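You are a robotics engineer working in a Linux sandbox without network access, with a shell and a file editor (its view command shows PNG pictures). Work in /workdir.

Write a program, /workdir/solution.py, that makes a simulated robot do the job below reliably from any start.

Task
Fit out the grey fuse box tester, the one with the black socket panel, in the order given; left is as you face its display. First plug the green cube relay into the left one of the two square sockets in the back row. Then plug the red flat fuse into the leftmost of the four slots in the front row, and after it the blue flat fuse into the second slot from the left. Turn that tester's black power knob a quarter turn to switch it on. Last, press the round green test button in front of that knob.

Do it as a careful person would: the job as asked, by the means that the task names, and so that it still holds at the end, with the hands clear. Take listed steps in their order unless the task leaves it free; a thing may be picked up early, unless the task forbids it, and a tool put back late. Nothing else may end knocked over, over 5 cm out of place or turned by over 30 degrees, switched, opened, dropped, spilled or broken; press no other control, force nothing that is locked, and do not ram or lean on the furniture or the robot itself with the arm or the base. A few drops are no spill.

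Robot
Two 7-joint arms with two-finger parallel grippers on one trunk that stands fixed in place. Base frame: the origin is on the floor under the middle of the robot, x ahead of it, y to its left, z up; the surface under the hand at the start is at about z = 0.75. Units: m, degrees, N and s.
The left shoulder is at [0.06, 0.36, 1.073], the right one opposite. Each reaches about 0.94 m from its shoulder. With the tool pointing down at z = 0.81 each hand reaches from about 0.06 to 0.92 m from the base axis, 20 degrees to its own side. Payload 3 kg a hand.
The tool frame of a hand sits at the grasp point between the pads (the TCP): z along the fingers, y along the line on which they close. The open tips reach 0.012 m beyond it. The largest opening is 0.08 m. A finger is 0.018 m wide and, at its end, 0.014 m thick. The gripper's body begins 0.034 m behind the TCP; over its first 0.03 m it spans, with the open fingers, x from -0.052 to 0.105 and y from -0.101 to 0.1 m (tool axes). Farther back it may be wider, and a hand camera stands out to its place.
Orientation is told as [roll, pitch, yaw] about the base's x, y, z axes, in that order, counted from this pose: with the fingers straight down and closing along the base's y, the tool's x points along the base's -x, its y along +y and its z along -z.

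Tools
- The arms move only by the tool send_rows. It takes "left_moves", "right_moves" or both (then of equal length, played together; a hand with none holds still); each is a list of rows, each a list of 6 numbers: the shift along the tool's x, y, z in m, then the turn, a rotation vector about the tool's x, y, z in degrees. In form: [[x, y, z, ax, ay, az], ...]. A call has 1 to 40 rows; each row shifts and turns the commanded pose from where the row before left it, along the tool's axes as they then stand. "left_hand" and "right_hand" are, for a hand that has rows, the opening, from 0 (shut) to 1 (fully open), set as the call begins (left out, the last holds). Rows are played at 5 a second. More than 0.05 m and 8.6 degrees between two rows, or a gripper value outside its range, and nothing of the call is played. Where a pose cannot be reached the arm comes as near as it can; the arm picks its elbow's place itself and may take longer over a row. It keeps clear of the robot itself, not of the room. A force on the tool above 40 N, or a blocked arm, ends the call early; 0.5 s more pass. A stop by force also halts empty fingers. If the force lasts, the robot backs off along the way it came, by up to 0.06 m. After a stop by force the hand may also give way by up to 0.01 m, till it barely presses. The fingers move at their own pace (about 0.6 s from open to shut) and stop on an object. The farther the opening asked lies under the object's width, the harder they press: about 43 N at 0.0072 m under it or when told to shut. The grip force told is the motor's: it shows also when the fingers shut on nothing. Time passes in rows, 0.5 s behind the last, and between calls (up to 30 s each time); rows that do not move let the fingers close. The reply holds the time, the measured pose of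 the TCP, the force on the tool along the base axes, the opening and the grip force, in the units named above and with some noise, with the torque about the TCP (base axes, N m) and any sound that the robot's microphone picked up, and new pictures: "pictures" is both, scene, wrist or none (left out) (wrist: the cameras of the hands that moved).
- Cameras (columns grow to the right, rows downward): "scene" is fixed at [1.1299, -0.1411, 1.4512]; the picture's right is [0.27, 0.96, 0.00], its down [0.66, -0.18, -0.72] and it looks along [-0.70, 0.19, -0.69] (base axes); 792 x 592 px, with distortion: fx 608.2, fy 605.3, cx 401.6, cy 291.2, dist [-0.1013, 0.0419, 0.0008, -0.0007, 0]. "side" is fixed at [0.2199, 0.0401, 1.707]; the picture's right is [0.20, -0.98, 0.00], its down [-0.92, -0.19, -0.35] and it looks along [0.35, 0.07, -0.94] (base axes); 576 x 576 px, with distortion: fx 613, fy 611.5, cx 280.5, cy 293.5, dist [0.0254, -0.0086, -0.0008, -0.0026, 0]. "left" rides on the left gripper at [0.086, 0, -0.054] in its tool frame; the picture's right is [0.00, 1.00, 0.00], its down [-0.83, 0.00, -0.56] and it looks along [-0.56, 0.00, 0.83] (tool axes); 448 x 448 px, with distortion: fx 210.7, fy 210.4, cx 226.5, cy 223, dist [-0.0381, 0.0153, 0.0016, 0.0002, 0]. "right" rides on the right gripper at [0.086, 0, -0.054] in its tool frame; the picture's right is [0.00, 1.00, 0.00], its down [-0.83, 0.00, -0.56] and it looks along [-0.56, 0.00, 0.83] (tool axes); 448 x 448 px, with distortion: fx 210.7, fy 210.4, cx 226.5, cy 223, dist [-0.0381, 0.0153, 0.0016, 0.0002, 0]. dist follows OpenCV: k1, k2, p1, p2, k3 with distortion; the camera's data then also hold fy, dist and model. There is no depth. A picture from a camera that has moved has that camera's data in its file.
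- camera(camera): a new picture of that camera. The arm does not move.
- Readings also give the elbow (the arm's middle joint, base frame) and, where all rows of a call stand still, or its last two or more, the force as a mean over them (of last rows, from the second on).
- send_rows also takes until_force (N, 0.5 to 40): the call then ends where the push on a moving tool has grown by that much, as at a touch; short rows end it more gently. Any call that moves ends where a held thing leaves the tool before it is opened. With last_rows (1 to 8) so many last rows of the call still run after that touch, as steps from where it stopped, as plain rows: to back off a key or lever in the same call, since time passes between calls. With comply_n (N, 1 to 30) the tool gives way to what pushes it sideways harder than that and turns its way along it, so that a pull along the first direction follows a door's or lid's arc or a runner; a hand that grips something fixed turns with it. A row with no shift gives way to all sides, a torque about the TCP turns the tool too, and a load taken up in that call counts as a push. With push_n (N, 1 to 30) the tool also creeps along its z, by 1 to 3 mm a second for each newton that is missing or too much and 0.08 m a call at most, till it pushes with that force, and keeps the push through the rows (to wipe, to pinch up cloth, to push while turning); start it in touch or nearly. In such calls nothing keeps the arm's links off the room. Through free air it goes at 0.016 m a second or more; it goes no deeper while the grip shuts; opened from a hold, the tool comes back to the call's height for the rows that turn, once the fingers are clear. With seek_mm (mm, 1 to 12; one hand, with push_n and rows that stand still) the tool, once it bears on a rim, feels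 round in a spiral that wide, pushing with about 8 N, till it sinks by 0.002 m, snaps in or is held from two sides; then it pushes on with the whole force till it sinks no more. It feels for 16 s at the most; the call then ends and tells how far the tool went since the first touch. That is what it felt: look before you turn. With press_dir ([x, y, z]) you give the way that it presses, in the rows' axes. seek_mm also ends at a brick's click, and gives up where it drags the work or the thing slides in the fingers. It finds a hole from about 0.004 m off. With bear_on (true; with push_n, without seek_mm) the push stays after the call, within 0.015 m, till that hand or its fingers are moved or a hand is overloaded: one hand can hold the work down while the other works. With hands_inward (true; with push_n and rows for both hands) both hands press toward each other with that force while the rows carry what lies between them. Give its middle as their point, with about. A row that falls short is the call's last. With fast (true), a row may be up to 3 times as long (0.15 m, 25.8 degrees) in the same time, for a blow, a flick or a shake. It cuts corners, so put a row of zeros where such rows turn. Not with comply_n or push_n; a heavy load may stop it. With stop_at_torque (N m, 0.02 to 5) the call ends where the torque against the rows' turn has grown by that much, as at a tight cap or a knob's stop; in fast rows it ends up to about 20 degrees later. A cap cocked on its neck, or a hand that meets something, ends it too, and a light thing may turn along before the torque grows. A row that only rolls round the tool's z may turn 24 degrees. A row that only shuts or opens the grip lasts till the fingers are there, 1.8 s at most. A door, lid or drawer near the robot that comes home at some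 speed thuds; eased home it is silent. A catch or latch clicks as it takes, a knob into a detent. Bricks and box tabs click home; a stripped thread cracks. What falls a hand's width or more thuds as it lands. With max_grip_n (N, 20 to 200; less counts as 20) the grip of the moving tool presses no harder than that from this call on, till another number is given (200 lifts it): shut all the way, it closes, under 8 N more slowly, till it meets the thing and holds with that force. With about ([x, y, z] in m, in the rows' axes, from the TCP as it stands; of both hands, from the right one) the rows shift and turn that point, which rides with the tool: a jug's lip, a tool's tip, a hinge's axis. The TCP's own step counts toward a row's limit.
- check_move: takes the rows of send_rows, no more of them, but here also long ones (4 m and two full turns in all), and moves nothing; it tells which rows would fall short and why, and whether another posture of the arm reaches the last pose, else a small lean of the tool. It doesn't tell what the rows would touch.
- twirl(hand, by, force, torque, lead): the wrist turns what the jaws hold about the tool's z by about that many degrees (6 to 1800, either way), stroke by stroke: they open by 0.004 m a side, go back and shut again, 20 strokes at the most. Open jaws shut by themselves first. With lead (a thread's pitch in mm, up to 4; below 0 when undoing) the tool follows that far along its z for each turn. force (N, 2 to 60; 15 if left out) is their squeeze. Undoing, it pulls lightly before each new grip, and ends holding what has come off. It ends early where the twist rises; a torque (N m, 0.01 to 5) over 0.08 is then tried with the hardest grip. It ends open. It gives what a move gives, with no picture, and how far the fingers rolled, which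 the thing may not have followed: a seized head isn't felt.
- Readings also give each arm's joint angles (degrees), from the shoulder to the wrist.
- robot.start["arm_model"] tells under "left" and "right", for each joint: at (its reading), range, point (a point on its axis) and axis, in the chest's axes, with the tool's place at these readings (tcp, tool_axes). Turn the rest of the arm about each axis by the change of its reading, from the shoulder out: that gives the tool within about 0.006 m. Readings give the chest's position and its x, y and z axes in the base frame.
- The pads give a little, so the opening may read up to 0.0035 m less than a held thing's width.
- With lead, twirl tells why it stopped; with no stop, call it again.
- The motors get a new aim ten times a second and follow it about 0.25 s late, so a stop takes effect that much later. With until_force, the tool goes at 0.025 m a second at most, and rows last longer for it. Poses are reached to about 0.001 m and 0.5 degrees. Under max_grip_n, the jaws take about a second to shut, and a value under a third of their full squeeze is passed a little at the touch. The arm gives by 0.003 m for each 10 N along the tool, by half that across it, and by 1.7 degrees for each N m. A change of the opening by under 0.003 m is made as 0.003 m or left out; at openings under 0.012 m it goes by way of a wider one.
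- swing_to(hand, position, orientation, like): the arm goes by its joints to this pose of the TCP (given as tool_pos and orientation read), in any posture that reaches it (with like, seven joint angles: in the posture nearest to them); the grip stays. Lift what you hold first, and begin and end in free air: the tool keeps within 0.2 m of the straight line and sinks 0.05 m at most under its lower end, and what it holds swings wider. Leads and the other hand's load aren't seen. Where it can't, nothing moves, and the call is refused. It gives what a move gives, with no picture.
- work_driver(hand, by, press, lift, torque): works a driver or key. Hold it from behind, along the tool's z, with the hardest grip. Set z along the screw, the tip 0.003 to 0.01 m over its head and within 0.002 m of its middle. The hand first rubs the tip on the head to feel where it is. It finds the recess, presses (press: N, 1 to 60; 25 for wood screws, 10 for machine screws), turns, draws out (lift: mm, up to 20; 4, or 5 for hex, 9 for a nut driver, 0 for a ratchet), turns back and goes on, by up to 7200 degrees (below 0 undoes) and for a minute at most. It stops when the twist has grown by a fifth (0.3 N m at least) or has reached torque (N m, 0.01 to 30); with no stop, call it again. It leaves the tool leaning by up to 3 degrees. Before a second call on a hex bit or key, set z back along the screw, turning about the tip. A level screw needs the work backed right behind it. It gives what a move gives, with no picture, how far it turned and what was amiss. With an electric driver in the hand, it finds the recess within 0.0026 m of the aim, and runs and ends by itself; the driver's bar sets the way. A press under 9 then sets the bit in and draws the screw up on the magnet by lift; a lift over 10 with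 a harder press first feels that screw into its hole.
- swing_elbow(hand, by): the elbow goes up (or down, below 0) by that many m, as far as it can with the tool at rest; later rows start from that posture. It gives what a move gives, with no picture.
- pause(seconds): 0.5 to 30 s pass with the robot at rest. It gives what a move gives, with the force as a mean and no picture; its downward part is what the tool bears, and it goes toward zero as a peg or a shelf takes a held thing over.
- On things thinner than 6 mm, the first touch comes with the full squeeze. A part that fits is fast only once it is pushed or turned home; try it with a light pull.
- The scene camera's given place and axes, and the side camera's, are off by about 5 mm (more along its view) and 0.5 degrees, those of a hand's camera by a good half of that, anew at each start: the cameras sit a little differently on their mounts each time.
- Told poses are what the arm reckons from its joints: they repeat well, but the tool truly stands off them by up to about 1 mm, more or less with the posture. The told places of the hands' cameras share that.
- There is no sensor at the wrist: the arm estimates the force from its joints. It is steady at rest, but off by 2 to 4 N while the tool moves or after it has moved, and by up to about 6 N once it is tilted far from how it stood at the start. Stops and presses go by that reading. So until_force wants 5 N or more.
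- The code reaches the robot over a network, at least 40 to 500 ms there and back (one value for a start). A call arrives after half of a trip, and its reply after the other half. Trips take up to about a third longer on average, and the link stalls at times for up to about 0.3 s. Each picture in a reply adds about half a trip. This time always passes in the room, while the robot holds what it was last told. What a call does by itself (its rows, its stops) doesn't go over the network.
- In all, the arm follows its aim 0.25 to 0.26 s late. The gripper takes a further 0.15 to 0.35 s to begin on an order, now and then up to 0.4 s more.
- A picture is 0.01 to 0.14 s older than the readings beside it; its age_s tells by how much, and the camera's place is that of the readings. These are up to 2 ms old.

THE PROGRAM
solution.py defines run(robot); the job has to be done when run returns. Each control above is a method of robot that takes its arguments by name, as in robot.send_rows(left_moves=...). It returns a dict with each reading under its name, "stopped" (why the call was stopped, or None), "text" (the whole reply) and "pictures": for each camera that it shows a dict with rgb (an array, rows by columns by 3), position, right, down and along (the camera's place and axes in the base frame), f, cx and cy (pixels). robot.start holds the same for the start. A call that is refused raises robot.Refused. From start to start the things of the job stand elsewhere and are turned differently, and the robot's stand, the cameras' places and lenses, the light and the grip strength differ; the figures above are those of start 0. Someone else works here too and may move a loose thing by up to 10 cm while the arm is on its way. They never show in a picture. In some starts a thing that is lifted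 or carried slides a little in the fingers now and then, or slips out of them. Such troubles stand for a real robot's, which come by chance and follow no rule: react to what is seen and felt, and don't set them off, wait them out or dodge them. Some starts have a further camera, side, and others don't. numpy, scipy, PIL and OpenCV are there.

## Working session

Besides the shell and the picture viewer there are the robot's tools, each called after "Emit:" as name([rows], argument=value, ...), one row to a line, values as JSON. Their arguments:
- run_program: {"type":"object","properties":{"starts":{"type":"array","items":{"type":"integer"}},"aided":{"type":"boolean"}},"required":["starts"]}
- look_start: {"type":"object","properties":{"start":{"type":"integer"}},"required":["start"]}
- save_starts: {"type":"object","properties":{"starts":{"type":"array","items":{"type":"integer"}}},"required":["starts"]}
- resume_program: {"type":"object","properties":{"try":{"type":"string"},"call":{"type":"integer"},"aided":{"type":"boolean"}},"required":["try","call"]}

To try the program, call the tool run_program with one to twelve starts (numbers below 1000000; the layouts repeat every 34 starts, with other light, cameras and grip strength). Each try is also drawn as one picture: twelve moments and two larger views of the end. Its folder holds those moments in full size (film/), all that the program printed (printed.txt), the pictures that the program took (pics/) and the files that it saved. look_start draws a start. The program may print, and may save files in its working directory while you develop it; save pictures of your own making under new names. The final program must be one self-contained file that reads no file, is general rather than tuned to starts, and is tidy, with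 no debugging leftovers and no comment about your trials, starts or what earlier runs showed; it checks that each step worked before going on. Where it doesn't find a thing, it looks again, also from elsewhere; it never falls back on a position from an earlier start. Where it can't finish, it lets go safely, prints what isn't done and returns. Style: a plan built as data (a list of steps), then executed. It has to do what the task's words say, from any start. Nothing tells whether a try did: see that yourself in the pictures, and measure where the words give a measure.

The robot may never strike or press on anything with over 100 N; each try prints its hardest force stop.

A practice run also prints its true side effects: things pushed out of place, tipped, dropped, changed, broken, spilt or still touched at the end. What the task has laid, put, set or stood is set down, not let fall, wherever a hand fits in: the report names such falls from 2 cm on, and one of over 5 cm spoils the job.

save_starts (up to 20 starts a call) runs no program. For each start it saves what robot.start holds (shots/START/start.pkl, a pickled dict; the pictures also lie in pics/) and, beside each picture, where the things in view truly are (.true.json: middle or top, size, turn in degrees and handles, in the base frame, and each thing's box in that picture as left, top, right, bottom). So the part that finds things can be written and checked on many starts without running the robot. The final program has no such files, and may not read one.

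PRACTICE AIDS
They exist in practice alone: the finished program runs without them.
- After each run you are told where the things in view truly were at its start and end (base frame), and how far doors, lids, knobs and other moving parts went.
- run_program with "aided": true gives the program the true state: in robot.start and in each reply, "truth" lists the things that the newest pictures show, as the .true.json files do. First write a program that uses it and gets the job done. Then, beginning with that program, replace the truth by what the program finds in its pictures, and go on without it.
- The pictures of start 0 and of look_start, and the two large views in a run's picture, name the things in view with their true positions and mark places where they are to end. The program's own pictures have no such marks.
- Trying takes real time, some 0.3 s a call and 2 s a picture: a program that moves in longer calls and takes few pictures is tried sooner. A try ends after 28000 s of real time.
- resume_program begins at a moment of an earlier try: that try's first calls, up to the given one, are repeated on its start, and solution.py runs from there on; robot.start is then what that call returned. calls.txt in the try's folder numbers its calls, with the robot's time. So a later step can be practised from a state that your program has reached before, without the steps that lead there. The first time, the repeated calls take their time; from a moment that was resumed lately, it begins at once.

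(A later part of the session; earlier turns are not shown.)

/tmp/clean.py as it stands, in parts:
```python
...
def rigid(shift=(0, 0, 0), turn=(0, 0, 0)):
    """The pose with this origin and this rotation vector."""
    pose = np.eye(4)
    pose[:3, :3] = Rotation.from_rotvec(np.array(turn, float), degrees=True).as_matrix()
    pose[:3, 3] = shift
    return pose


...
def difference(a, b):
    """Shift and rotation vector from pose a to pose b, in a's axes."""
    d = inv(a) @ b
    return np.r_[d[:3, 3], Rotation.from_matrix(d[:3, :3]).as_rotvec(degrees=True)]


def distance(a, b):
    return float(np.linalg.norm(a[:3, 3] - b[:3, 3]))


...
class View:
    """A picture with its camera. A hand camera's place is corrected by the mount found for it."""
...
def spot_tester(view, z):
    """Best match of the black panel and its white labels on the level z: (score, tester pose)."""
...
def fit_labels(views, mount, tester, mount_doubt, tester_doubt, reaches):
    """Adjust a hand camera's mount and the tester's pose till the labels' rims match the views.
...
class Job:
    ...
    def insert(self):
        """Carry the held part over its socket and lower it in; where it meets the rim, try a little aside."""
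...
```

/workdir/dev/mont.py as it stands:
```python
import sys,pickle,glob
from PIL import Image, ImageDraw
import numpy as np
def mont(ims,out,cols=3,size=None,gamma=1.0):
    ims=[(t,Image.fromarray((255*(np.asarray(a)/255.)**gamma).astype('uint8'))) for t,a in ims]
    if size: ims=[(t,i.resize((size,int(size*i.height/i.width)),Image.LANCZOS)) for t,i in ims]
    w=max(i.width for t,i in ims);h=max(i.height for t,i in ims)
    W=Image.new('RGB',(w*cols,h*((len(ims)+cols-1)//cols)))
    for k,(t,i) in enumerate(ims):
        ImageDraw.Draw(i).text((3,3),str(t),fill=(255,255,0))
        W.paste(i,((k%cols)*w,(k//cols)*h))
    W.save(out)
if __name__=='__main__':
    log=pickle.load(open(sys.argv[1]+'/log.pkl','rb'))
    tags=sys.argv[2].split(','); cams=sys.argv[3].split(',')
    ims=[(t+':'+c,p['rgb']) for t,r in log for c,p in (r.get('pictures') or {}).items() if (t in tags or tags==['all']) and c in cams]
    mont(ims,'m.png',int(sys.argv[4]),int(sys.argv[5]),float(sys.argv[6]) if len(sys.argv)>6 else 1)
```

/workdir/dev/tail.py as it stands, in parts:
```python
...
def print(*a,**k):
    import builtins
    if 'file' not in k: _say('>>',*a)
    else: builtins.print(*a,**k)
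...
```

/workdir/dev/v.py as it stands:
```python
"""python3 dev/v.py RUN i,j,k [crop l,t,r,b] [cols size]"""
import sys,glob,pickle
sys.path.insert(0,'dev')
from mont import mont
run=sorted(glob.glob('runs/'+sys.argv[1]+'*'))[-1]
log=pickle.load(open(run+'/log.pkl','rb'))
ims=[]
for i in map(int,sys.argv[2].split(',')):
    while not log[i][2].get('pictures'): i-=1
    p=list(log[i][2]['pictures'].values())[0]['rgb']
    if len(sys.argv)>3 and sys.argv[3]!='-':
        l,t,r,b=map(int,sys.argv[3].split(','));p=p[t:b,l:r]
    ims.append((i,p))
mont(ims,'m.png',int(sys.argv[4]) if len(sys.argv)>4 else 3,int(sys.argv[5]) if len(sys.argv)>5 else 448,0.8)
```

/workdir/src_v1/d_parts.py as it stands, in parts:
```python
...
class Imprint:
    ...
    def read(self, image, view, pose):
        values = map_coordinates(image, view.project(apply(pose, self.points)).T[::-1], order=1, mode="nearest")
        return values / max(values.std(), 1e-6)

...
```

Emit:
run_program(starts=[32,33,100,205,310,415,520,625], aided=true)

```text
start 32: the program ran to its end; ended at 338 s after 185 calls; force stops 0; side effects: none; picture: runs/022_start32/film.png
truly, at the start (base frame, m): cube relay middle [0.646, 0.223, 0.768], turned -125.0 degrees; fuse box tester horn relay socket top [0.672, 0.06, 0.79], turned -90.0 degrees; flat-pin fuse middle [0.4, 0.033, 0.754], turned -180.0 degrees; fuse box tester ten-amp slot top [0.595, 0.088, 0.79], turned -90.0 degrees; flat-pin fuse middle [0.4, -0.087, 0.754], turned -180.0 degrees; fuse box tester fifteen-amp slot top [0.595, 0.033, 0.79], turned -90.0 degrees; fuse box tester power switch middle [0.69, -0.165, 0.793], turned to 0.0 degrees (shut 0.0, open 90.0); fuse box tester test button middle [0.595,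 -0.165, 0.786], slid to -0.0 (shut 0.0, open 0.005); wire bundle middle [0.57, -0.43, 0.758], turned 179.0 degrees; flat-pin fuse middle [0.655, -0.286, 0.754], turned -74.0 degrees; flat-pin fuse middle [0.655, -0.348, 0.754], turned -103.0 degrees; wire bundle middle [0.57, -0.48, 0.758], turned -179.0 degrees; flat-pin fuse middle [0.705, -0.301, 0.754], turned -106.0 degrees; continuity tester test button middle [0.595, 0.535, 0.791], slid to -0.0 (shut 0.0, open 0.005); flat-pin fuse middle [0.704, -0.338, 0.754], turned -76.0 degrees
truly, at the end (base frame, m): cube relay middle [0.671, 0.059, 0.808], turned 180.0 degrees; fuse box tester horn relay socket top [0.672, 0.06, 0.79], turned -90.0 degrees; flat-pin fuse middle [0.597, 0.087, 0.807], turned -90.0 degrees; fuse box tester ten-amp slot top [0.595, 0.088, 0.79], turned -90.0 degrees; flat-pin fuse middle [0.597, 0.032, 0.807], turned -90.0 degrees; fuse box tester fifteen-amp slot top [0.595, 0.033, 0.79], turned -90.0 degrees; fuse box tester power switch middle [0.69, -0.165, 0.793], turned to 90.0 degrees (shut 0.0, open 90.0); fuse box tester test button middle [0.595, -0.165, 0.786], slid to -0.0 (shut 0.0, open 0.005); continuity tester test button middle [0.595, 0.535, 0.791], slid to -0.0 (shut 0.0, open 0.005); taping machine winding ring middle [0.46, -0.701, 0.834], turned to -0.0 degrees (shut 0.0, open 360.0); taping machine hood middle [0.461, -0.751, 0.873], turned to -0.0 degrees (shut 0.0, open 85.0); wire bundle middle [0.57, -0.48, 0.758], turned -179.0 degrees; wire bundle middle [0.57, -0.43, 0.758], turned 179.0 degrees; taping machine carriage middle [0.516, -0.701, 0.825], slid to 0.0 (shut 0.0, open 0.098); wire bundle middle [0.57, -0.53, 0.758], turned -179.0 degrees; continuity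 tester probe clamp middle [0.652, 0.715, 0.885], turned to 80.0 degrees (shut 0.0, open 80.0)
truly, parts that move: fuse box tester power switch turns from 0 (shut) to 90 (open) degrees: 0 at the start, 0 to 90 on the way, 90 at the end; fuse box tester test button slides from 0 (shut) to 5 (open) mm: -0 at the start, -0 to 5 on the way, -0 at the end; continuity tester test button slides from 0 (shut) to 5 (open) mm: -0 at the start, -0 to -0 on the way, -0 at the end; taping machine hood turns from 0 (shut) to 85 (open) degrees: -0 at the start, -0 to -0 on the way, -0 at the end; taping machine carriage slides from 0 (shut) to 98 (open) mm: 0 at the start, 0 to 0 on the way, 0 at the end; fuse box tester fifteen-amp contact slides from 0 (shut) to 2 (open) mm: -0 at the start, -0 to 2 on the way, 2 at the end; fuse box tester twenty-amp contact slides from 0 (shut) to 2 (open) mm: -0 at the start, -0 to -0 on the way, -0 at the end; fuse box tester ten-amp contact slides from 0 (shut) to 2 (open) mm: -0 at the start, -0 to 2 on the way, 2 at the end

start 33: the program ran to its end; ended at 308 s after 189 calls; force stops 1, the hardest at 40 N; side effects: none; picture: runs/022_start33/film.png
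truly, at the start (base frame, m): cube relay middle [0.577, 0.106, 0.768], turned 141.0 degrees; fuse box tester horn relay socket top [0.722, 0.01, 0.79], turned -90.0 degrees; flat-pin fuse middle [0.45, -0.017, 0.754], turned -180.0 degrees; fuse box tester ten-amp slot top [0.645, 0.038, 0.79], turned -90.0 degrees; flat-pin fuse middle [0.45, -0.137, 0.754], turned -180.0 degrees; fuse box tester fifteen-amp slot top [0.645, -0.017, 0.79], turned -90.0 degrees; fuse box tester power switch middle [0.74, -0.215, 0.793], turned to 0.0 degrees (shut 0.0, open 90.0); fuse box tester test button middle [0.645, -0.215, 0.786], slid to -0.0 (shut 0.0, open 0.005); wire bundle middle [0.62, -0.48, 0.758], turned 179.0 degrees; flat-pin fuse middle [0.705, -0.336, 0.754], turned -74.0 degrees; wire bundle middle [0.62, -0.53, 0.758], turned -179.0 degrees; flat-pin fuse middle [0.705, -0.398, 0.754], turned -103.0 degrees; wire bundle middle [0.62, -0.58, 0.758], turned -179.0 degrees; flat-pin fuse middle [0.755, -0.351, 0.754], turned -106.0 degrees; flat-pin fuse middle [0.754, -0.388, 0.754], turned -76.0 degrees; continuity tester test button middle [0.645, 0.485, 0.791], slid to -0.0 (shut 0.0, open 0.005)
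truly, at the end (base frame, m): cube relay middle [0.722, 0.01, 0.808], turned -180.0 degrees; fuse box tester horn relay socket top [0.722, 0.01, 0.79], turned -90.0 degrees; flat-pin fuse middle [0.647, 0.038, 0.807], turned -90.0 degrees; fuse box tester ten-amp slot top [0.645, 0.038, 0.79], turned -90.0 degrees; flat-pin fuse middle [0.647, -0.017, 0.807], turned -90.0 degrees; fuse box tester fifteen-amp slot top [0.645, -0.017, 0.79], turned -90.0 degrees; fuse box tester power switch middle [0.74, -0.215, 0.793], turned to 90.0 degrees (shut 0.0, open 90.0); fuse box tester test button middle [0.645, -0.215, 0.786], slid to -0.0 (shut 0.0, open 0.005); continuity tester test button middle [0.645, 0.485, 0.791], slid to -0.0 (shut 0.0, open 0.005); wire bundle middle [0.62, -0.48, 0.758], turned 179.0 degrees; continuity tester probe clamp middle [0.702, 0.665, 0.885], turned to 80.0 degrees (shut 0.0, open 80.0); wire bundle middle [0.62, -0.53, 0.758], turned -179.0 degrees; taping machine winding ring middle [0.51, -0.751, 0.834], turned to -0.0 degrees (shut 0.0, open 360.0); wire bundle middle [0.62, -0.58, 0.758], turned -179.0 degrees; taping machine hood middle [0.511, -0.801, 0.873], turned to -0.0 degrees (shut 0.0, open 85.0); taping machine carriage middle [0.566, -0.751, 0.825], slid to 0.0 (shut 0.0, open 0.098)
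truly, parts that move: fuse box tester power switch turns from 0 (shut) to 90 (open) degrees: 0 at the start, 0 to 90 on the way, 90 at the end; fuse box tester test button slides from 0 (shut) to 5 (open) mm: -0 at the start, -0 to 5 on the way, -0 at the end; continuity tester test button slides from 0 (shut) to 5 (open) mm: -0 at the start, -0 to -0 on the way, -0 at the end; taping machine hood turns from 0 (shut) to 85 (open) degrees: -0 at the start, -0 to -0 on the way, -0 at the end; taping machine carriage slides from 0 (shut) to 98 (open) mm: 0 at the start, 0 to 0 on the way, 0 at the end; fuse box tester fifteen-amp contact slides from 0 (shut) to 2 (open) mm: -0 at the start, -0 to 2 on the way, 2 at the end; fuse box tester twenty-amp contact slides from 0 (shut) to 2 (open) mm: -0 at the start, -0 to -0 on the way, -0 at the end; fuse box tester ten-amp contact slides from 0 (shut) to 2 (open) mm: -0 at the start, -0 to 2 on the way, 2 at the end

start 100: the program ran to its end; ended at 2189 s after 1355 calls; force stops 0; side effects: none; picture: runs/022_start100/film.png
truly, at the start (base frame, m): cube relay middle [0.646, 0.223, 0.768], turned -125.0 degrees; fuse box tester horn relay socket top [0.672, 0.06, 0.79], turned -90.0 degrees; flat-pin fuse middle [0.4, 0.033, 0.754], turned 180.0 degrees; fuse box tester ten-amp slot top [0.595, 0.088, 0.79], turned -90.0 degrees; flat-pin fuse middle [0.4, -0.087, 0.754], turned 180.0 degrees; fuse box tester fifteen-amp slot top [0.595, 0.033, 0.79], turned -90.0 degrees; fuse box tester power switch middle [0.69, -0.165, 0.793], turned to 0.0 degrees (shut 0.0, open 90.0); fuse box tester test button middle [0.595, -0.165, 0.786], slid to -0.0 (shut 0.0, open 0.005); fuse box tester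 ten-amp contact middle [0.595, 0.088, 0.791], slid to -0.0 (shut 0.0, open 0.002); fuse box tester thirty-amp contact middle [0.595, -0.077, 0.791], slid to -0.0 (shut 0.0, open 0.002); fuse box tester fifteen-amp contact middle [0.595, 0.033, 0.791], slid to -0.0 (shut 0.0, open 0.002); flat-pin fuse middle [0.655, -0.286, 0.754], turned -74.0 degrees; flat-pin fuse middle [0.654, -0.348, 0.754], turned -104.0 degrees; fuse box tester twenty-amp contact middle [0.595, -0.022, 0.791], slid to -0.0 (shut 0.0, open 0.002); flat-pin fuse middle [0.705, -0.302, 0.754], turned -106.0 degrees; flat-pin fuse middle [0.704, -0.338, 0.754], turned -76.0 degrees
truly, at the end (base frame, m): cube relay middle [0.672, 0.06, 0.808], turned 180.0 degrees; fuse box tester horn relay socket top [0.672, 0.06, 0.79], turned -90.0 degrees; flat-pin fuse middle [0.52, 0.093, 0.754], turned -91.0 degrees; fuse box tester ten-amp slot top [0.595, 0.088, 0.79], turned -90.0 degrees; flat-pin fuse middle [0.4, -0.087, 0.754], turned 180.0 degrees; fuse box tester fifteen-amp slot top [0.595, 0.033, 0.79], turned -90.0 degrees; fuse box tester power switch middle [0.69, -0.165, 0.793], turned to 0.0 degrees (shut 0.0, open 90.0); fuse box tester test button middle [0.595, -0.165, 0.786], slid to -0.0 (shut 0.0, open 0.005); continuity tester test button middle [0.595, 0.535, 0.791], slid to -0.0 (shut 0.0, open 0.005); taping machine winding ring middle [0.46, -0.701, 0.834], turned to -0.0 degrees (shut 0.0, open 360.0); taping machine hood middle [0.461, -0.751, 0.873], turned to -0.0 degrees (shut 0.0, open 85.0); wire bundle middle [0.57, -0.48, 0.758], turned -179.0 degrees; wire bundle middle [0.57, -0.43, 0.758], turned 179.0 degrees; taping machine carriage middle [0.516, -0.701,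 0.825], slid to 0.0 (shut 0.0, open 0.098); wire bundle middle [0.57, -0.53, 0.758], turned -179.0 degrees; flat-pin fuse middle [0.654, -0.348, 0.754], turned -104.0 degrees
truly, parts that move: fuse box tester power switch turns from 0 (shut) to 90 (open) degrees: 0 at the start, 0 to 0 on the way, 0 at the end; fuse box tester test button slides from 0 (shut) to 5 (open) mm: -0 at the start, -0 to -0 on the way, -0 at the end; fuse box tester ten-amp contact slides from 0 (shut) to 2 (open) mm: -0 at the start, -0 to -0 on the way, -0 at the end; fuse box tester thirty-amp contact slides from 0 (shut) to 2 (open) mm: -0 at the start, -0 to -0 on the way, -0 at the end; fuse box tester fifteen-amp contact slides from 0 (shut) to 2 (open) mm: -0 at the start, -0 to -0 on the way, -0 at the end; fuse box tester twenty-amp contact slides from 0 (shut) to 2 (open) mm: -0 at the start, -0 to -0 on the way, -0 at the end; taping machine winding ring turns from 0 (shut) to 360 (open) degrees: -0 at the start, -0 to -0 on the way, -0 at the end; taping machine hood turns from 0 (shut) to 85 (open) degrees: -0 at the start, -0 to -0 on the way, -0 at the end

start 205: the program ran to its end; ended at 257 s after 186 calls; force stops 0; side effects: none; picture: runs/022_start205/film.png
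truly, at the start (base frame, m): cube relay middle [0.747, 0.165, 0.768], turned -177.0 degrees; fuse box tester horn relay socket top [0.772, 0.06, 0.79], turned -90.0 degrees; flat-pin fuse middle [0.5, 0.033, 0.754], turned 180.0 degrees; fuse box tester ten-amp slot top [0.695, 0.088, 0.79], turned -90.0 degrees; flat-pin fuse middle [0.5, -0.087, 0.754], turned 180.0 degrees; fuse box tester fifteen-amp slot top [0.695, 0.033, 0.79], turned -90.0 degrees; fuse box tester power switch middle [0.79, -0.165, 0.793], turned to 0.0 degrees (shut 0.0, open 90.0); fuse box tester test button middle [0.695, -0.165, 0.786], slid to -0.0 (shut 0.0, open 0.005); fuse box tester thirty-amp contact middle [0.695, -0.077, 0.791], slid to -0.0 (shut 0.0, open 0.002); fuse box tester ten-amp contact middle [0.695, 0.088, 0.791], slid to -0.0 (shut 0.0, open 0.002); wire bundle middle [0.67, -0.43, 0.758], turned 179.0 degrees; fuse box tester fifteen-amp contact middle [0.695, 0.033, 0.791], slid to -0.0 (shut 0.0, open 0.002); flat-pin fuse middle [0.755, -0.286, 0.754], turned -74.0 degrees; fuse box tester twenty-amp contact middle [0.695, -0.022, 0.791], slid to -0.0 (shut 0.0, open 0.002); flat-pin fuse middle [0.754, -0.348, 0.754], turned -104.0 degrees; wire bundle middle [0.67, -0.48, 0.758], turned -179.0 degrees
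truly, at the end (base frame, m): cube relay middle [0.772, 0.059, 0.808], turned 90.0 degrees; fuse box tester horn relay socket top [0.772, 0.06, 0.79], turned -90.0 degrees; flat-pin fuse middle [0.697, 0.087, 0.807], turned -91.0 degrees; fuse box tester ten-amp slot top [0.695, 0.088, 0.79], turned -90.0 degrees; flat-pin fuse middle [0.697, 0.033, 0.807], turned -90.0 degrees; fuse box tester fifteen-amp slot top [0.695, 0.033, 0.79], turned -90.0 degrees; fuse box tester power switch middle [0.79, -0.165, 0.793], turned to 90.0 degrees (shut 0.0, open 90.0); fuse box tester test button middle [0.695, -0.165, 0.786], slid to -0.0 (shut 0.0, open 0.005); taping machine winding ring middle [0.56, -0.701, 0.834], turned to -0.0 degrees (shut 0.0, open 360.0); taping machine hood middle [0.561, -0.751, 0.873], turned to -0.0 degrees (shut 0.0, open 85.0); taping machine carriage middle [0.616, -0.701, 0.825], slid to 0.0 (shut 0.0, open 0.098); continuity tester test button middle [0.695, 0.535, 0.791], slid to -0.0 (shut 0.0, open 0.005); wire bundle middle [0.67, -0.48, 0.758], turned -179.0 degrees; wire bundle middle [0.67, -0.43, 0.758], turned 179.0 degrees; wire bundle middle [0.67, -0.53, 0.758], turned -179.0 degrees; continuity tester probe clamp middle [0.752, 0.715, 0.885], turned to 80.0 degrees (shut 0.0, open 80.0)
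truly, parts that move: fuse box tester power switch turns from 0 (shut) to 90 (open) degrees: 0 at the start, 0 to 90 on the way, 90 at the end; fuse box tester test button slides from 0 (shut) to 5 (open) mm: -0 at the start, -0 to 5 on the way, -0 at the end; fuse box tester thirty-amp contact slides from 0 (shut) to 2 (open) mm: -0 at the start, -0 to -0 on the way, -0 at the end; fuse box tester ten-amp contact slides from 0 (shut) to 2 (open) mm: -0 at the start, -0 to 2 on the way, 2 at the end; fuse box tester fifteen-amp contact slides from 0 (shut) to 2 (open) mm: -0 at the start, -0 to 2 on the way, 2 at the end; fuse box tester twenty-amp contact slides from 0 (shut) to 2 (open) mm: -0 at the start, -0 to -0 on the way, -0 at the end; taping machine winding ring turns from 0 (shut) to 360 (open) degrees: -0 at the start, -0 to -0 on the way, -0 at the end; taping machine hood turns from 0 (shut) to 85 (open) degrees: -0 at the start, -0 to -0 on the way, -0 at the end

start 310: the program ran to its end; ended at 269 s after 185 calls; force stops 0; side effects: none; picture: runs/022_start310/film.png
truly, at the start (base frame, m): cube relay middle [0.735, 0.166, 0.768], turned -114.0 degrees; fuse box tester horn relay socket top [0.722, 0.06, 0.79], turned -90.0 degrees; flat-pin fuse middle [0.45, 0.033, 0.754], turned -180.0 degrees; fuse box tester ten-amp slot top [0.645, 0.088, 0.79], turned -90.0 degrees; flat-pin fuse middle [0.45, -0.087, 0.754], turned -180.0 degrees; fuse box tester fifteen-amp slot top [0.645, 0.033, 0.79], turned -90.0 degrees; fuse box tester power switch middle [0.74, -0.165, 0.793], turned to 0.0 degrees (shut 0.0, open 90.0); fuse box tester test button middle [0.645, -0.165, 0.786], slid to -0.0 (shut 0.0, open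 0.005); flat-pin fuse middle [0.705, -0.286, 0.754], turned -74.0 degrees; wire bundle middle [0.62, -0.43, 0.758], turned 179.0 degrees; flat-pin fuse middle [0.705, -0.348, 0.754], turned -103.0 degrees; fuse box tester ten-amp contact middle [0.645, 0.088, 0.791], slid to -0.0 (shut 0.0, open 0.002); fuse box tester fifteen-amp contact middle [0.645, 0.033, 0.791], slid to -0.0 (shut 0.0, open 0.002); fuse box tester thirty-amp contact middle [0.645, -0.077, 0.791], slid to -0.0 (shut 0.0, open 0.002); flat-pin fuse middle [0.755, -0.301, 0.754], turned -106.0 degrees; flat-pin fuse middle [0.754, -0.338, 0.754], turned -76.0 degrees
truly, at the end (base frame, m): cube relay middle [0.722, 0.059, 0.808], turned -90.0 degrees; fuse box tester horn relay socket top [0.722, 0.06, 0.79], turned -90.0 degrees; flat-pin fuse middle [0.647, 0.088, 0.807], turned -90.0 degrees; fuse box tester ten-amp slot top [0.645, 0.088, 0.79], turned -90.0 degrees; flat-pin fuse middle [0.647, 0.033, 0.807], turned -90.0 degrees; fuse box tester fifteen-amp slot top [0.645, 0.033, 0.79], turned -90.0 degrees; fuse box tester power switch middle [0.74, -0.165, 0.793], turned to 90.0 degrees (shut 0.0, open 90.0); fuse box tester test button middle [0.645, -0.165, 0.786], slid to -0.0 (shut 0.0, open 0.005); taping machine winding ring middle [0.51, -0.701, 0.834], turned to -0.0 degrees (shut 0.0, open 360.0); taping machine hood middle [0.511, -0.751, 0.873], turned to -0.0 degrees (shut 0.0, open 85.0); continuity tester test button middle [0.645, 0.535, 0.791], slid to -0.0 (shut 0.0, open 0.005); taping machine carriage middle [0.566, -0.701, 0.825], slid to 0.0 (shut 0.0, open 0.098); wire bundle middle [0.62, -0.48, 0.758], turned -179.0 degrees; wire bundle middle [0.62, -0.43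, 0.758], turned 179.0 degrees; wire bundle middle [0.62, -0.53, 0.758], turned -179.0 degrees; continuity tester probe clamp middle [0.702, 0.715, 0.885], turned to 80.0 degrees (shut 0.0, open 80.0)
truly, parts that move: fuse box tester power switch turns from 0 (shut) to 90 (open) degrees: 0 at the start, 0 to 90 on the way, 90 at the end; fuse box tester test button slides from 0 (shut) to 5 (open) mm: -0 at the start, -0 to 5 on the way, -0 at the end; fuse box tester ten-amp contact slides from 0 (shut) to 2 (open) mm: -0 at the start, -0 to 2 on the way, 2 at the end; fuse box tester fifteen-amp contact slides from 0 (shut) to 2 (open) mm: -0 at the start, -0 to 2 on the way, 2 at the end; fuse box tester thirty-amp contact slides from 0 (shut) to 2 (open) mm: -0 at the start, -0 to -0 on the way, -0 at the end; fuse box tester twenty-amp contact slides from 0 (shut) to 2 (open) mm: -0 at the start, -0 to -0 on the way, -0 at the end; taping machine hood turns from 0 (shut) to 85 (open) degrees: -0 at the start, -0 to -0 on the way, -0 at the end; continuity tester power switch turns from 0 (shut) to 90 (open) degrees: 0 at the start, 0 to 0 on the way, 0 at the end

start 415: the program ran to its end; ended at 251 s after 186 calls; force stops 0; side effects: none; picture: runs/022_start415/film.png
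truly, at the start (base frame, m): cube relay middle [0.611, 0.196, 0.768], turned 100.0 degrees; fuse box tester horn relay socket top [0.722, 0.06, 0.79], turned -90.0 degrees; flat-pin fuse middle [0.45, 0.033, 0.754], turned -180.0 degrees; fuse box tester ten-amp slot top [0.645, 0.088, 0.79], turned -90.0 degrees; flat-pin fuse middle [0.45, -0.087, 0.754], turned -180.0 degrees; fuse box tester fifteen-amp slot top [0.645, 0.033, 0.79], turned -90.0 degrees; fuse box tester power switch middle [0.74, -0.165, 0.793], turned to 0.0 degrees (shut 0.0, open 90.0); fuse box tester test button middle [0.645, -0.165, 0.786], slid to -0.0 (shut 0.0, open 0.005); flat-pin fuse middle [0.705, -0.286, 0.754], turned -74.0 degrees
truly, at the end (base frame, m): cube relay middle [0.721, 0.059, 0.808], turned 90.0 degrees; fuse box tester horn relay socket top [0.722, 0.06, 0.79], turned -90.0 degrees; flat-pin fuse middle [0.647, 0.089, 0.807], turned -90.0 degrees; fuse box tester ten-amp slot top [0.645, 0.088, 0.79], turned -90.0 degrees; flat-pin fuse middle [0.647, 0.033, 0.807], turned -90.0 degrees; fuse box tester fifteen-amp slot top [0.645, 0.033, 0.79], turned -90.0 degrees; fuse box tester power switch middle [0.74, -0.165, 0.793], turned to 90.0 degrees (shut 0.0, open 90.0); fuse box tester test button middle [0.645, -0.165, 0.786], slid to -0.0 (shut 0.0, open 0.005); taping machine winding ring middle [0.51, -0.701, 0.834], turned to -0.0 degrees (shut 0.0, open 360.0); taping machine hood middle [0.511, -0.751, 0.873], turned to -0.0 degrees (shut 0.0, open 85.0); continuity tester test button middle [0.645, 0.535, 0.791], slid to -0.0 (shut 0.0, open 0.005); taping machine carriage middle [0.566, -0.701, 0.825], slid to 0.0 (shut 0.0, open 0.098); wire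 bundle middle [0.62, -0.48, 0.758], turned -179.0 degrees; wire bundle middle [0.62, -0.43, 0.758], turned 179.0 degrees; wire bundle middle [0.62, -0.53, 0.758], turned -179.0 degrees; continuity tester probe clamp middle [0.702, 0.715, 0.885], turned to 80.0 degrees (shut 0.0, open 80.0)
truly, parts that move: fuse box tester power switch turns from 0 (shut) to 90 (open) degrees: 0 at the start, 0 to 90 on the way, 90 at the end; fuse box tester test button slides from 0 (shut) to 5 (open) mm: -0 at the start, -0 to 5 on the way, -0 at the end; taping machine hood turns from 0 (shut) to 85 (open) degrees: -0 at the start, -0 to -0 on the way, -0 at the end; taping machine carriage slides from 0 (shut) to 98 (open) mm: 0 at the start, 0 to 0 on the way, 0 at the end; fuse box tester fifteen-amp contact slides from 0 (shut) to 2 (open) mm: -0 at the start, -0 to 2 on the way, 2 at the end; fuse box tester twenty-amp contact slides from 0 (shut) to 2 (open) mm: -0 at the start, -0 to -0 on the way, -0 at the end; fuse box tester ten-amp contact slides from 0 (shut) to 2 (open) mm: -0 at the start, -0 to 2 on the way, 2 at the end; fuse box tester thirty-amp contact slides from 0 (shut) to 2 (open) mm: -0 at the start, -0 to -0 on the way, -0 at the end

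start 520: the program ran to its end; ended at 280 s after 186 calls; force stops 0; side effects: none; picture: runs/022_start520/film.png
truly, at the start (base frame, m): cube relay middle [0.61, 0.101, 0.768], turned 126.0 degrees; fuse box tester horn relay socket top [0.672, 0.01, 0.79], turned -90.0 degrees; flat-pin fuse middle [0.4, -0.017, 0.754], turned -180.0 degrees; fuse box tester ten-amp slot top [0.595, 0.038, 0.79], turned -90.0 degrees; flat-pin fuse middle [0.4, -0.137, 0.754], turned -180.0 degrees; fuse box tester fifteen-amp slot top [0.595, -0.017, 0.79], turned -90.0 degrees; fuse box tester power switch middle [0.69, -0.215, 0.793], turned to 0.0 degrees (shut 0.0, open 90.0); fuse box tester test button middle [0.595, -0.215, 0.786], slid to -0.0 (shut 0.0, open 0.005); flat-pin fuse middle [0.655, -0.336, 0.754], turned -74.0 degrees; fuse box tester ten-amp contact middle [0.595, 0.038, 0.791], slid to -0.0 (shut 0.0, open 0.002); flat-pin fuse middle [0.655, -0.398, 0.754], turned -103.0 degrees; wire bundle middle [0.57, -0.48, 0.758], turned 179.0 degrees; flat-pin fuse middle [0.705, -0.351, 0.754], turned -106.0 degrees; fuse box tester twenty-amp contact middle [0.595, -0.072, 0.791], slid to -0.0 (shut 0.0, open 0.002); flat-pin fuse middle [0.704, -0.388, 0.754], turned -76.0 degrees; wire bundle middle [0.57, -0.53, 0.758], turned -179.0 degrees
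truly, at the end (base frame, m): cube relay middle [0.673, 0.009, 0.808], turned 179.0 degrees; fuse box tester horn relay socket top [0.672, 0.01, 0.79], turned -90.0 degrees; flat-pin fuse middle [0.597, 0.038, 0.807], turned -90.0 degrees; fuse box tester ten-amp slot top [0.595, 0.038, 0.79], turned -90.0 degrees; flat-pin fuse middle [0.597, -0.017, 0.807], turned -90.0 degrees; fuse box tester fifteen-amp slot top [0.595, -0.017, 0.79], turned -90.0 degrees; fuse box tester power switch middle [0.69, -0.215, 0.793], turned to 90.0 degrees (shut 0.0, open 90.0); fuse box tester test button middle [0.595, -0.215, 0.786], slid to -0.0 (shut 0.0, open 0.005); continuity tester test button middle [0.595, 0.485, 0.791], slid to -0.0 (shut 0.0, open 0.005); continuity tester probe clamp middle [0.652, 0.665, 0.885], turned to 80.0 degrees (shut 0.0, open 80.0); wire bundle middle [0.57, -0.48, 0.758], turned 179.0 degrees; wire bundle middle [0.57, -0.53, 0.758], turned -179.0 degrees; wire bundle middle [0.57, -0.58, 0.758], turned -179.0 degrees; taping machine winding ring middle [0.46, -0.751, 0.834], turned to -0.0 degrees (shut 0.0, open 360.0); continuity tester power switch middle [0.69, 0.485, 0.798], turned to 0.0 degrees (shut 0.0, open 90.0); taping machine carriage middle [0.516, -0.751, 0.825], slid to 0.0 (shut 0.0, open 0.098)
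truly, parts that move: fuse box tester power switch turns from 0 (shut) to 90 (open) degrees: 0 at the start, 0 to 90 on the way, 90 at the end; fuse box tester test button slides from 0 (shut) to 5 (open) mm: -0 at the start, -0 to 5 on the way, -0 at the end; fuse box tester ten-amp contact slides from 0 (shut) to 2 (open) mm: -0 at the start, -0 to 2 on the way, 2 at the end; fuse box tester twenty-amp contact slides from 0 (shut) to 2 (open) mm: -0 at the start, -0 to -0 on the way, -0 at the end; taping machine carriage slides from 0 (shut) to 98 (open) mm: 0 at the start, 0 to 0 on the way, 0 at the end; taping machine hood turns from 0 (shut) to 85 (open) degrees: -0 at the start, -0 to -0 on the way, -0 at the end; fuse box tester fifteen-amp contact slides from 0 (shut) to 2 (open) mm: -0 at the start, -0 to 2 on the way, 2 at the end; fuse box tester thirty-amp contact slides from 0 (shut) to 2 (open) mm: -0 at the start, -0 to -0 on the way, -0 at the end

start 625: the program ran to its end; ended at 296 s after 206 calls; force stops 0; side effects: none; picture: runs/022_start625/film.png
truly, at the start (base frame, m): cube relay middle [0.474, 0.194, 0.768], turned -74.0 degrees; fuse box tester horn relay socket top [0.772, 0.11, 0.79], turned -90.0 degrees; flat-pin fuse middle [0.5, 0.083, 0.754], turned 180.0 degrees; fuse box tester ten-amp slot top [0.695, 0.138, 0.79], turned -90.0 degrees; flat-pin fuse middle [0.5, -0.037, 0.754], turned 180.0 degrees; fuse box tester fifteen-amp slot top [0.695, 0.083, 0.79], turned -90.0 degrees; fuse box tester power switch middle [0.79, -0.115, 0.793], turned to 0.0 degrees (shut 0.0, open 90.0); fuse box tester test button middle [0.695, -0.115, 0.786], slid to -0.0 (shut 0.0, open 0.005); fuse box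 tester ten-amp contact middle [0.695, 0.138, 0.791], slid to -0.0 (shut 0.0, open 0.002); fuse box tester fifteen-amp contact middle [0.695, 0.083, 0.791], slid to -0.0 (shut 0.0, open 0.002); wire bundle middle [0.67, -0.38, 0.758], turned 179.0 degrees; fuse box tester twenty-amp contact middle [0.695, 0.028, 0.791], slid to -0.0 (shut 0.0, open 0.002); flat-pin fuse middle [0.755, -0.236, 0.754], turned -74.0 degrees; flat-pin fuse middle [0.754, -0.298, 0.754], turned -104.0 degrees; wire bundle middle [0.67, -0.43, 0.758], turned -179.0 degrees; fuse box tester thirty-amp contact middle [0.695, -0.027, 0.791], slid to -0.0 (shut 0.0, open 0.002)
truly, at the end (base frame, m): cube relay middle [0.772, 0.11, 0.808], turned -90.0 degrees; fuse box tester horn relay socket top [0.772, 0.11, 0.79], turned -90.0 degrees; flat-pin fuse middle [0.697, 0.138, 0.807], turned -90.0 degrees; fuse box tester ten-amp slot top [0.695, 0.138, 0.79], turned -90.0 degrees; flat-pin fuse middle [0.697, 0.083, 0.807], turned -90.0 degrees; fuse box tester fifteen-amp slot top [0.695, 0.083, 0.79], turned -90.0 degrees; fuse box tester power switch middle [0.79, -0.115, 0.793], turned to 90.0 degrees (shut 0.0, open 90.0); fuse box tester test button middle [0.695, -0.115, 0.786], slid to -0.0 (shut 0.0, open 0.005); taping machine winding ring middle [0.56, -0.651, 0.834], turned to -0.0 degrees (shut 0.0, open 360.0); taping machine hood middle [0.561, -0.701, 0.873], turned to -0.0 degrees (shut 0.0, open 85.0); taping machine carriage middle [0.616, -0.651, 0.825], slid to 0.0 (shut 0.0, open 0.098); wire bundle middle [0.67, -0.48, 0.758], turned -179.0 degrees; wire bundle middle [0.67, -0.43, 0.758], turned -179.0 degrees; continuity tester test button middle [0.695, 0.585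, 0.791], slid to -0.0 (shut 0.0, open 0.005); wire bundle middle [0.67, -0.38, 0.758], turned 179.0 degrees
truly, parts that move: fuse box tester power switch turns from 0 (shut) to 90 (open) degrees: 0 at the start, 0 to 90 on the way, 90 at the end; fuse box tester test button slides from 0 (shut) to 5 (open) mm: -0 at the start, -0 to 5 on the way, -0 at the end; fuse box tester ten-amp contact slides from 0 (shut) to 2 (open) mm: -0 at the start, -0 to 2 on the way, 2 at the end; fuse box tester fifteen-amp contact slides from 0 (shut) to 2 (open) mm: -0 at the start, -0 to 2 on the way, 2 at the end; fuse box tester twenty-amp contact slides from 0 (shut) to 2 (open) mm: -0 at the start, -0 to -0 on the way, -0 at the end; fuse box tester thirty-amp contact slides from 0 (shut) to 2 (open) mm: -0 at the start, -0 to -0 on the way, -0 at the end; taping machine winding ring turns from 0 (shut) to 360 (open) degrees: -0 at the start, -0 to -0 on the way, -0 at the end; taping machine hood turns from 0 (shut) to 85 (open) degrees: -0 at the start, -0 to -0 on the way, -0 at the end
```

```bash
cd /workdir; grep -v -E 'fit \[|fall short' runs/022_start100/out.txt | cut -c1-170 | sed -n 12,42p; echo; grep -B3 -A3 limit runs/022_start33/out.txt | cut -c1-170 | head -12; python3 - <<'EOF'
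import pickle,numpy as np
L=pickle.load(open('runs/022_start100/log.pkl','rb'))
print([i for i,e in enumerate(L) if e[0]=='camera'][12:40])
EOF
```

```text
>> done: plug in the green relay
#71 calib right [3.2, -5.3, 4.7, -1.0, -0.3, 0.2] tester [0.6642, 0.0653, 0.787] -0.4
#79 examine red fuse [0.406, 0.029, 0.754] None
#109 examine red fuse [0.397, 0.031, 0.762] None
#143 examine red fuse [0.4, 0.035, 0.762] None
>> plug in the red fuse: the red fuse is not to be seen
#152 examine red fuse [0.406, 0.029, 0.754] None
#182 examine red fuse [0.401, 0.03, 0.762] None
#216 examine red fuse [0.397, 0.03, 0.762] None
>> plug in the red fuse: the red fuse is not to be seen
#225 examine red fuse [0.406, 0.029, 0.754] ('[0.4039, 0.0319, 0.7515] z-axis [-0.02, -1.0, -0.0] y-yaw -1.3', True, 'err [4.0, 4.9, -2.5] yaw 180.0 tilt 90')
#226 choose [(-91, [0.0, 50.0]), (0, [0.0, -40.0])] [-10.9, -0.0, 8.0] 45.0 True True square
   #234 t395 r [0.4042, 0.0263, 0.7643] [0.3, -0.6, -0.4] 0.045 stopped in row 6 (right hand): touch 
#236 picked gap 0.0281 held [-3.6, 0.0, 13.0] err [0.0, 8.0, -0.8] yaw -180.0 tilt 92
#239 tester_in [0.0, 0.0, 0.0, 0.0, 0.0, 0.0]
#239 load slid [0.2, 5.9, 1.4] now err [0.7, 6.2, -7.6] yaw -90.0 tilt 1
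   #242 t413 r [0.5758, 0.0878, 0.8259] [-1.2, 0.7, 1.1] 0.0281 stopped in row 7 (right hand): touch 
#242 offer short 9.6
#246 tester_in [0.0, 0.0, 0.0, 0.0, 0.0, 0.0]
#246 load slid [0.2, 5.9, 1.0] now err [0.7, 5.8, -7.7] yaw -90.0 tilt 1
   #249 t423 r [0.5741, 0.0885, 0.826] [-0.6, 0.5, -0.1] 0.0281 stopped in row 8 (right hand): touch 
#249 offer short 9.3
#253 tester_in [0.0, 0.0, 0.0, 0.0, 0.0, 0.0]
#253 load slid [0.2, 5.9, 1.4] now err [0.2, 6.1, -7.4] yaw -90.0 tilt 1
   #256 t434 r [0.5716, 0.0883, 0.8137] [-1.1, 1.2, -0.5] 0.0281 stopped in row 13 (right hand): touch 
#256 offer short -2.6
#257 let go: vs seat [-4.3, -5.6, -4.1] err [-0.3, 0.3, -9.0] yaw -90.0 tilt 5
#275 examine red fuse [0.583, 0.088, 0.806] None
#283 examine red fuse [0.507, 0.101, 0.762] None
#314 examine red fuse [0.514, 0.091, 0.762] None
#326 examine red fuse [0.583, 0.088, 0.806] None

#168 display lit 0.317 None
>> done: turn the power knob
   #172 t282 r [0.6453, -0.2147, 0.799] [-1.9, 1.1, 2.6] 0.0 stopped in row 14 (right hand): touch ['heard: click']
   #173 t284 r [0.6452, -0.2148, 0.7994] [-2.1, 0.8, 1.9] 0.0053 stopped in row 2 (right hand): the force on the tool passed its limit at 40 N (the readings are from afte
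>> press the test button: the right hand was stopped: stopped in row 2 (right hand): the force on the tool passed its limit at 40 N (the readings are from after the stop)
   #178 t292 r [0.6455, -0.2151, 0.7992] [0.4, 0.3, 3.4] 0.0 stopped in row 14 (right hand): touch ['heard: click']
#184 display lit 0.306 0.247
>> done: press the test button
[67, 71, 75, 79, 85, 89, 93, 97, 100, 101, 105, 109, 117, 121, 125, 129, 132, 133, 139, 143, 148, 152, 158, 162, 166, 170, 173, 174]
```

```bash
cd /workdir; cat > dev/cal.py <<'EOF'
import pickle,glob,re,sys,time
exec(''.join(open(f).read() for f in sorted(glob.glob('src/[a-f]_*.py'))))
np.set_printoptions(precision=1,suppress=True,linewidth=200)
def cases(*pats):
    for run in sorted(sum((glob.glob('runs/'+p) for p in pats),[])):
        try: L=pickle.load(open(run+'/log.pkl','rb'))
        except: continue
        S=[np.array(t['top']) for e in L for t in e[2].get('truth') or [] if 'horn' in t['name']][0]
        prev=max((spot_tester(View(p),0.79) for p in L[0][2]['pictures'].values()),key=lambda s:s[0])[1]
        for i,(n,k,r) in enumerate(L):
            if 'calib' in k:
                h=k['calib'][0]
                cams=[j for j in range(max(0,i-24),i+1) if L[j][0]=='camera' and L[j][1]['camera']==h][-4:]
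                yield run[5:],h,cams,[L[j][2]['pictures'][h] for j in cams],prev,rigid(S)
                prev=k['calib'][2]
if __name__=='__main__':
    C=list(cases('019*','02[0-2]*'));pickle.dump(C,open('/tmp/cal.pkl','wb'))
    for run,h,cams,pics,prev,S in C:
        views=[View(p) for p in pics]
        score, rough = spot_tester(views[1], prev[2, 3])
        m,t,share=fit_labels(views, np.eye(4), rough if score > 0.7 else prev,(0.003, 0.4), (0.01, 2.0), (8, 6, 4, 3, 2))
        k=[1000]*3+[1]*3
        if share<0.7 or distance(S,t)>0.001: print(run,h,cams,'%.2f'%score,(difference(S,rough)*k)[[0,1,2,5]],(difference(S,t)*k)[[0,1,2,5]],difference(np.eye(4),m)*k,'%.2f'%share)
    print(len(C))
EOF
python3 dev/cal.py; python3 dev/v.py 022_start100 59,63,67,71 - 4 400
```

```text
019_start11 right [59, 63, 68, 72] 0.80 [-5.2  0.   0.4  1. ] [ 0.2 -0.8  0.8  0.2] [-1.5  3.9 -1.1  0.   0.2 -0. ] 1.00
019_start2 left [6, 10, 14, 18] 0.75 [-3.  3.  0.  0.] [ 0.1  1.2 -0.1  0.1] [ 0.5  2.3 -4.   0.  -0.1  0.1] 1.00
019_start4 right [151, 155, 159, 163] 0.81 [2.  0.3 0.7 1. ] [ 0.2 -1.   0.1 -0.2] [ 0.1 -3.2 -3.4  0.1 -0.   0.2] 1.00
019_start6 left [6, 10, 14, 18] 0.84 [-1.9  1.2  0.   1. ] [-0.6  0.6 -0.8  0.3] [-0.7  0.1  0.3  0.2  0.2 -0.1] 0.97
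019_start7 right [74, 78, 82, 86] 0.78 [ 0.  -4.   0.7  0. ] [ 0.2 -1.   0.7 -0.2] [ 2.6  0.3 -4.9  0.  -0.3  0.1] 1.00
020_start13 left [6, 10, 15, 19] 0.83 [-2. -3.  0.  0.] [ 0.3 -0.9  0.5 -0.4] [ 2.5  0.8  0.7 -0.   0.1  0.2] 0.99
020_start13 right [60, 64, 70, 74] 0.83 [1.  3.  0.5 0. ] [-1.1  0.7  0.6  0.1] [-1.5 -2.7  3.9 -0.1  0.4 -0.4] 0.99
020_start14 left [6, 10, 14, 18] 0.84 [2.  0.3 0.  1. ] [ 1.6 -1.1  0.7 -0.5] [ 1.7  0.2 -0.6  0.4 -0.2  0.4] 1.00
020_start19 right [59, 63, 67, 71] 0.81 [ 2.   0.3 -0.6  1. ] [ 0.1 -0.7  1.1 -0.3] [ 0.5 -1.3 -5.6 -0.2 -0.3  0.6] 1.00
020_start20 right [59, 63, 67, 71] 0.84 [-0.   6.4  0.1  1. ] [0.3 0.1 1.1 0. ] [-3.   0.1  1.5  0.2 -0.1 -0.1] 1.00
020_start24 left [6, 10, 16, 20] 0.80 [ 1.2 -1.1  0.  -1. ] [-0.1 -1.4  0.1 -0.2] [ 0.8 -0.2  0.1  0.2 -0.1 -0. ] 1.00
020_start24 right [61, 65, 70, 74] 0.79 [ 1.2 -1.1  0.1 -1. ] [-0.6  0.1  1.4  0.2] [-1.2  1.8 -4.1  0.   0.2 -0.4] 1.00
021_start27 left [6, 10, 15, 19] 0.83 [5.8 7.2 0.  1. ] [ 1.1 -0.6  1.4 -0.4] [-3.6 -0.9 -7.9  0.3 -0.5  0.1] 1.00
021_start27 right [60, 64, 69, 73] 0.85 [-1.  -3.1  1.4 -1. ] [-0.1 -1.   1.2 -0.3] [ 0.5 -1.2  3.3  0.   0.3 -0. ] 0.99
021_start29 left [6, 10, 15, 19] 0.77 [ 0.2 -0.3  0.  -1. ] [ 0.7 -0.6  0.5 -0.1] [ 1.5  0.8 -1.8 -0.1 -0.3  0.1] 1.00
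021_start29 right [59, 63, 67, 71] 0.84 [-3.2 -0.8  0.5  1. ] [ 0.1 -1.3  0.9  0. ] [ 1.   1.3  4.   0.3 -0.2  0.2] 0.99
021_start31 left [6, 10, 14, 18] 0.76 [-4.9  1.2  0.   1. ] [ 0.6 -1.9  0.4 -0.6] [ 1.6  3.6 -2.1  0.2 -0.2  0.5] 0.99
022_start100 left [6, 10, 14, 18] 0.82 [ 3.  -1.4  0.  -1. ] [-0.9 -0.5 -0.7  0.2] [ 1.1 -2.1 -3.   0.3  0.2 -0.3] 1.00
022_start100 right [59, 63, 67, 71] 0.82 [-8.9  1.8 -0.7 -1. ] [-7.8  5.3 -3.  -0.4] [ 3.2 -5.3  4.7 -1.  -0.3  0.2] 0.59
022_start32 left [6, 10, 14, 18] 0.78 [-5.  -0.7  0.   1. ] [-0.3 -0.7  0.7 -0. ] [ 1.   2.   0.3 -0.2  0.2  0.1] 0.99
022_start32 right [58, 62, 66, 70] 0.80 [-2.9  1.7  0.7 -1. ] [-0.6  0.7  0.7  0.1] [-0.8  2.  -1.2 -0.   0.  -0.2] 0.99
022_start415 left [6, 10, 14, 18] 0.73 [-2.  -2.2  0.  -1. ] [-0.2 -1.1 -0.4 -0.5] [ 2.2  2.2 -4.9  0.3 -0.3  0.1] 1.00
022_start625 left [6, 10, 15, 19] 0.83 [-0.   0.9  0.  -1. ] [ 0.2 -0.5  1.  -0.2] [-0.3  0.7  3.6  0.2 -0.3 -0.2] 0.99
022_start625 right [60, 64, 70, 74] 0.84 [-0.   0.9  1.  -1. ] [ 0.2  0.3  1.  -0.1] [-0.5  0.6  1.4  0.1  0.2 -0.2] 1.00
64
```

View /workdir/m.png

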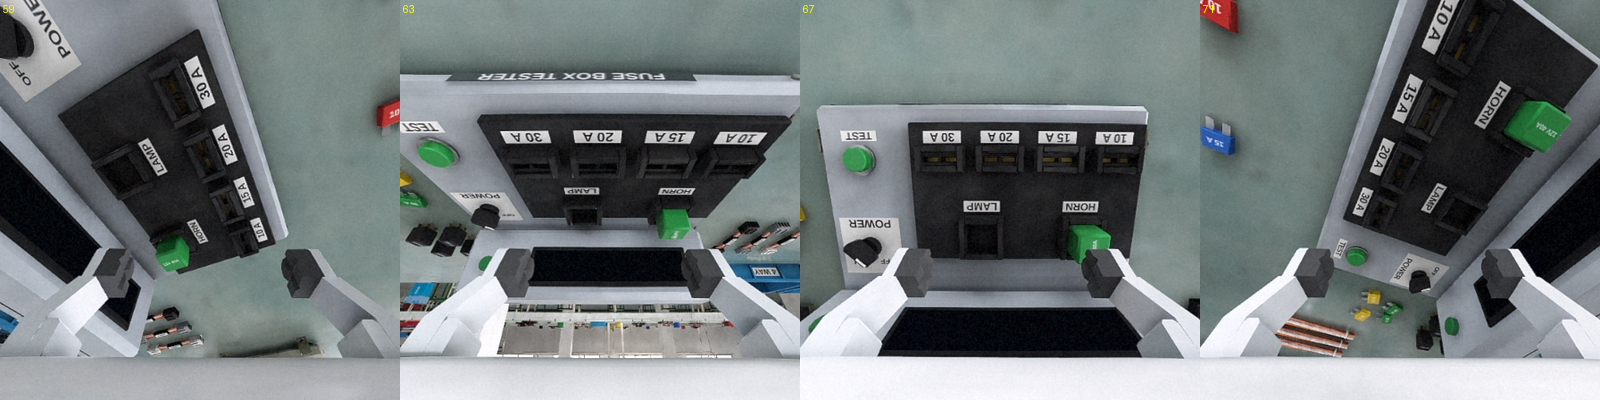

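```bash
cd /workdir; cat > /tmp/t.py <<'EOF'
import sys; sys.path.insert(0,'dev')
exec(open('dev/cal.py').read().split("if __name__")[0])
C=pickle.load(open('/tmp/cal.pkl','rb'))
from multiprocessing import Pool
def one(c):
    run,h,cams,pics,prev,S=c
    out=[]
    views=[View(p) for p in pics]
    t0=time.time()
    spots=[spot_tester(v,0.79) for v in views]
    good=[p for s,p in spots if s>0.7]
    mean=rigid(np.mean([p[:3,3] for p in good],axis=0),(0,0,np.mean([difference(np.eye(4),p)[5] for p in good])))
    rng=np.random.default_rng(1)
    for g in [mean,prev]+[S@rigid(np.r_[d*np.cos(a),d*np.sin(a),0]) for d in (0.005,0.009) for a in np.arange(4)*np.pi/2+0.3]:
        m,t,share=fit_labels(views,np.eye(4),g,(0.003,0.4),(0.01,2.0),(8,6,4,3,2))
        out.append((share,distance(S,t)))
    return run,h,np.array(out),distance(mean,S),[round(s,2) for s,p in spots],time.time()-t0
with Pool(4) as P: R=P.map(one,C)
A=np.array([r[2] for r in R])
print('ok share by guess',(A[:,:,0]>0.9).mean(axis=0).round(2).tolist())
print('max err when accepted',A[A[:,:,0]>0.9][:,1].max(),'shares of wrong fits',np.sort(A[A[:,:,1]>0.0028][:,0])[-6:].round(2).tolist(), 'lowest best share',A[:,:,0].max(axis=1).min())
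print('mean guess off',np.max([r[3] for r in R]),'min spot',np.min([r[4] for r in R],axis=0),'time',np.mean([r[5] for r in R]))
EOF
OMP_NUM_THREADS=1 OPENBLAS_NUM_THREADS=1 python3 /tmp/t.py
```

```text
ok share by guess [1.0, 0.98, 0.98, 0.95, 0.97, 0.92, 0.45, 0.23, 0.16, 0.45]
max err when accepted 0.002128962974396216 shares of wrong fits [0.6, 0.61, 0.61, 0.61, 0.61, 0.62] lowest best share 0.9708333333333333
mean guess off 0.006714574001328582 min spot [0.7 0.7 0.8 0.5] time 6.285608738660812
```

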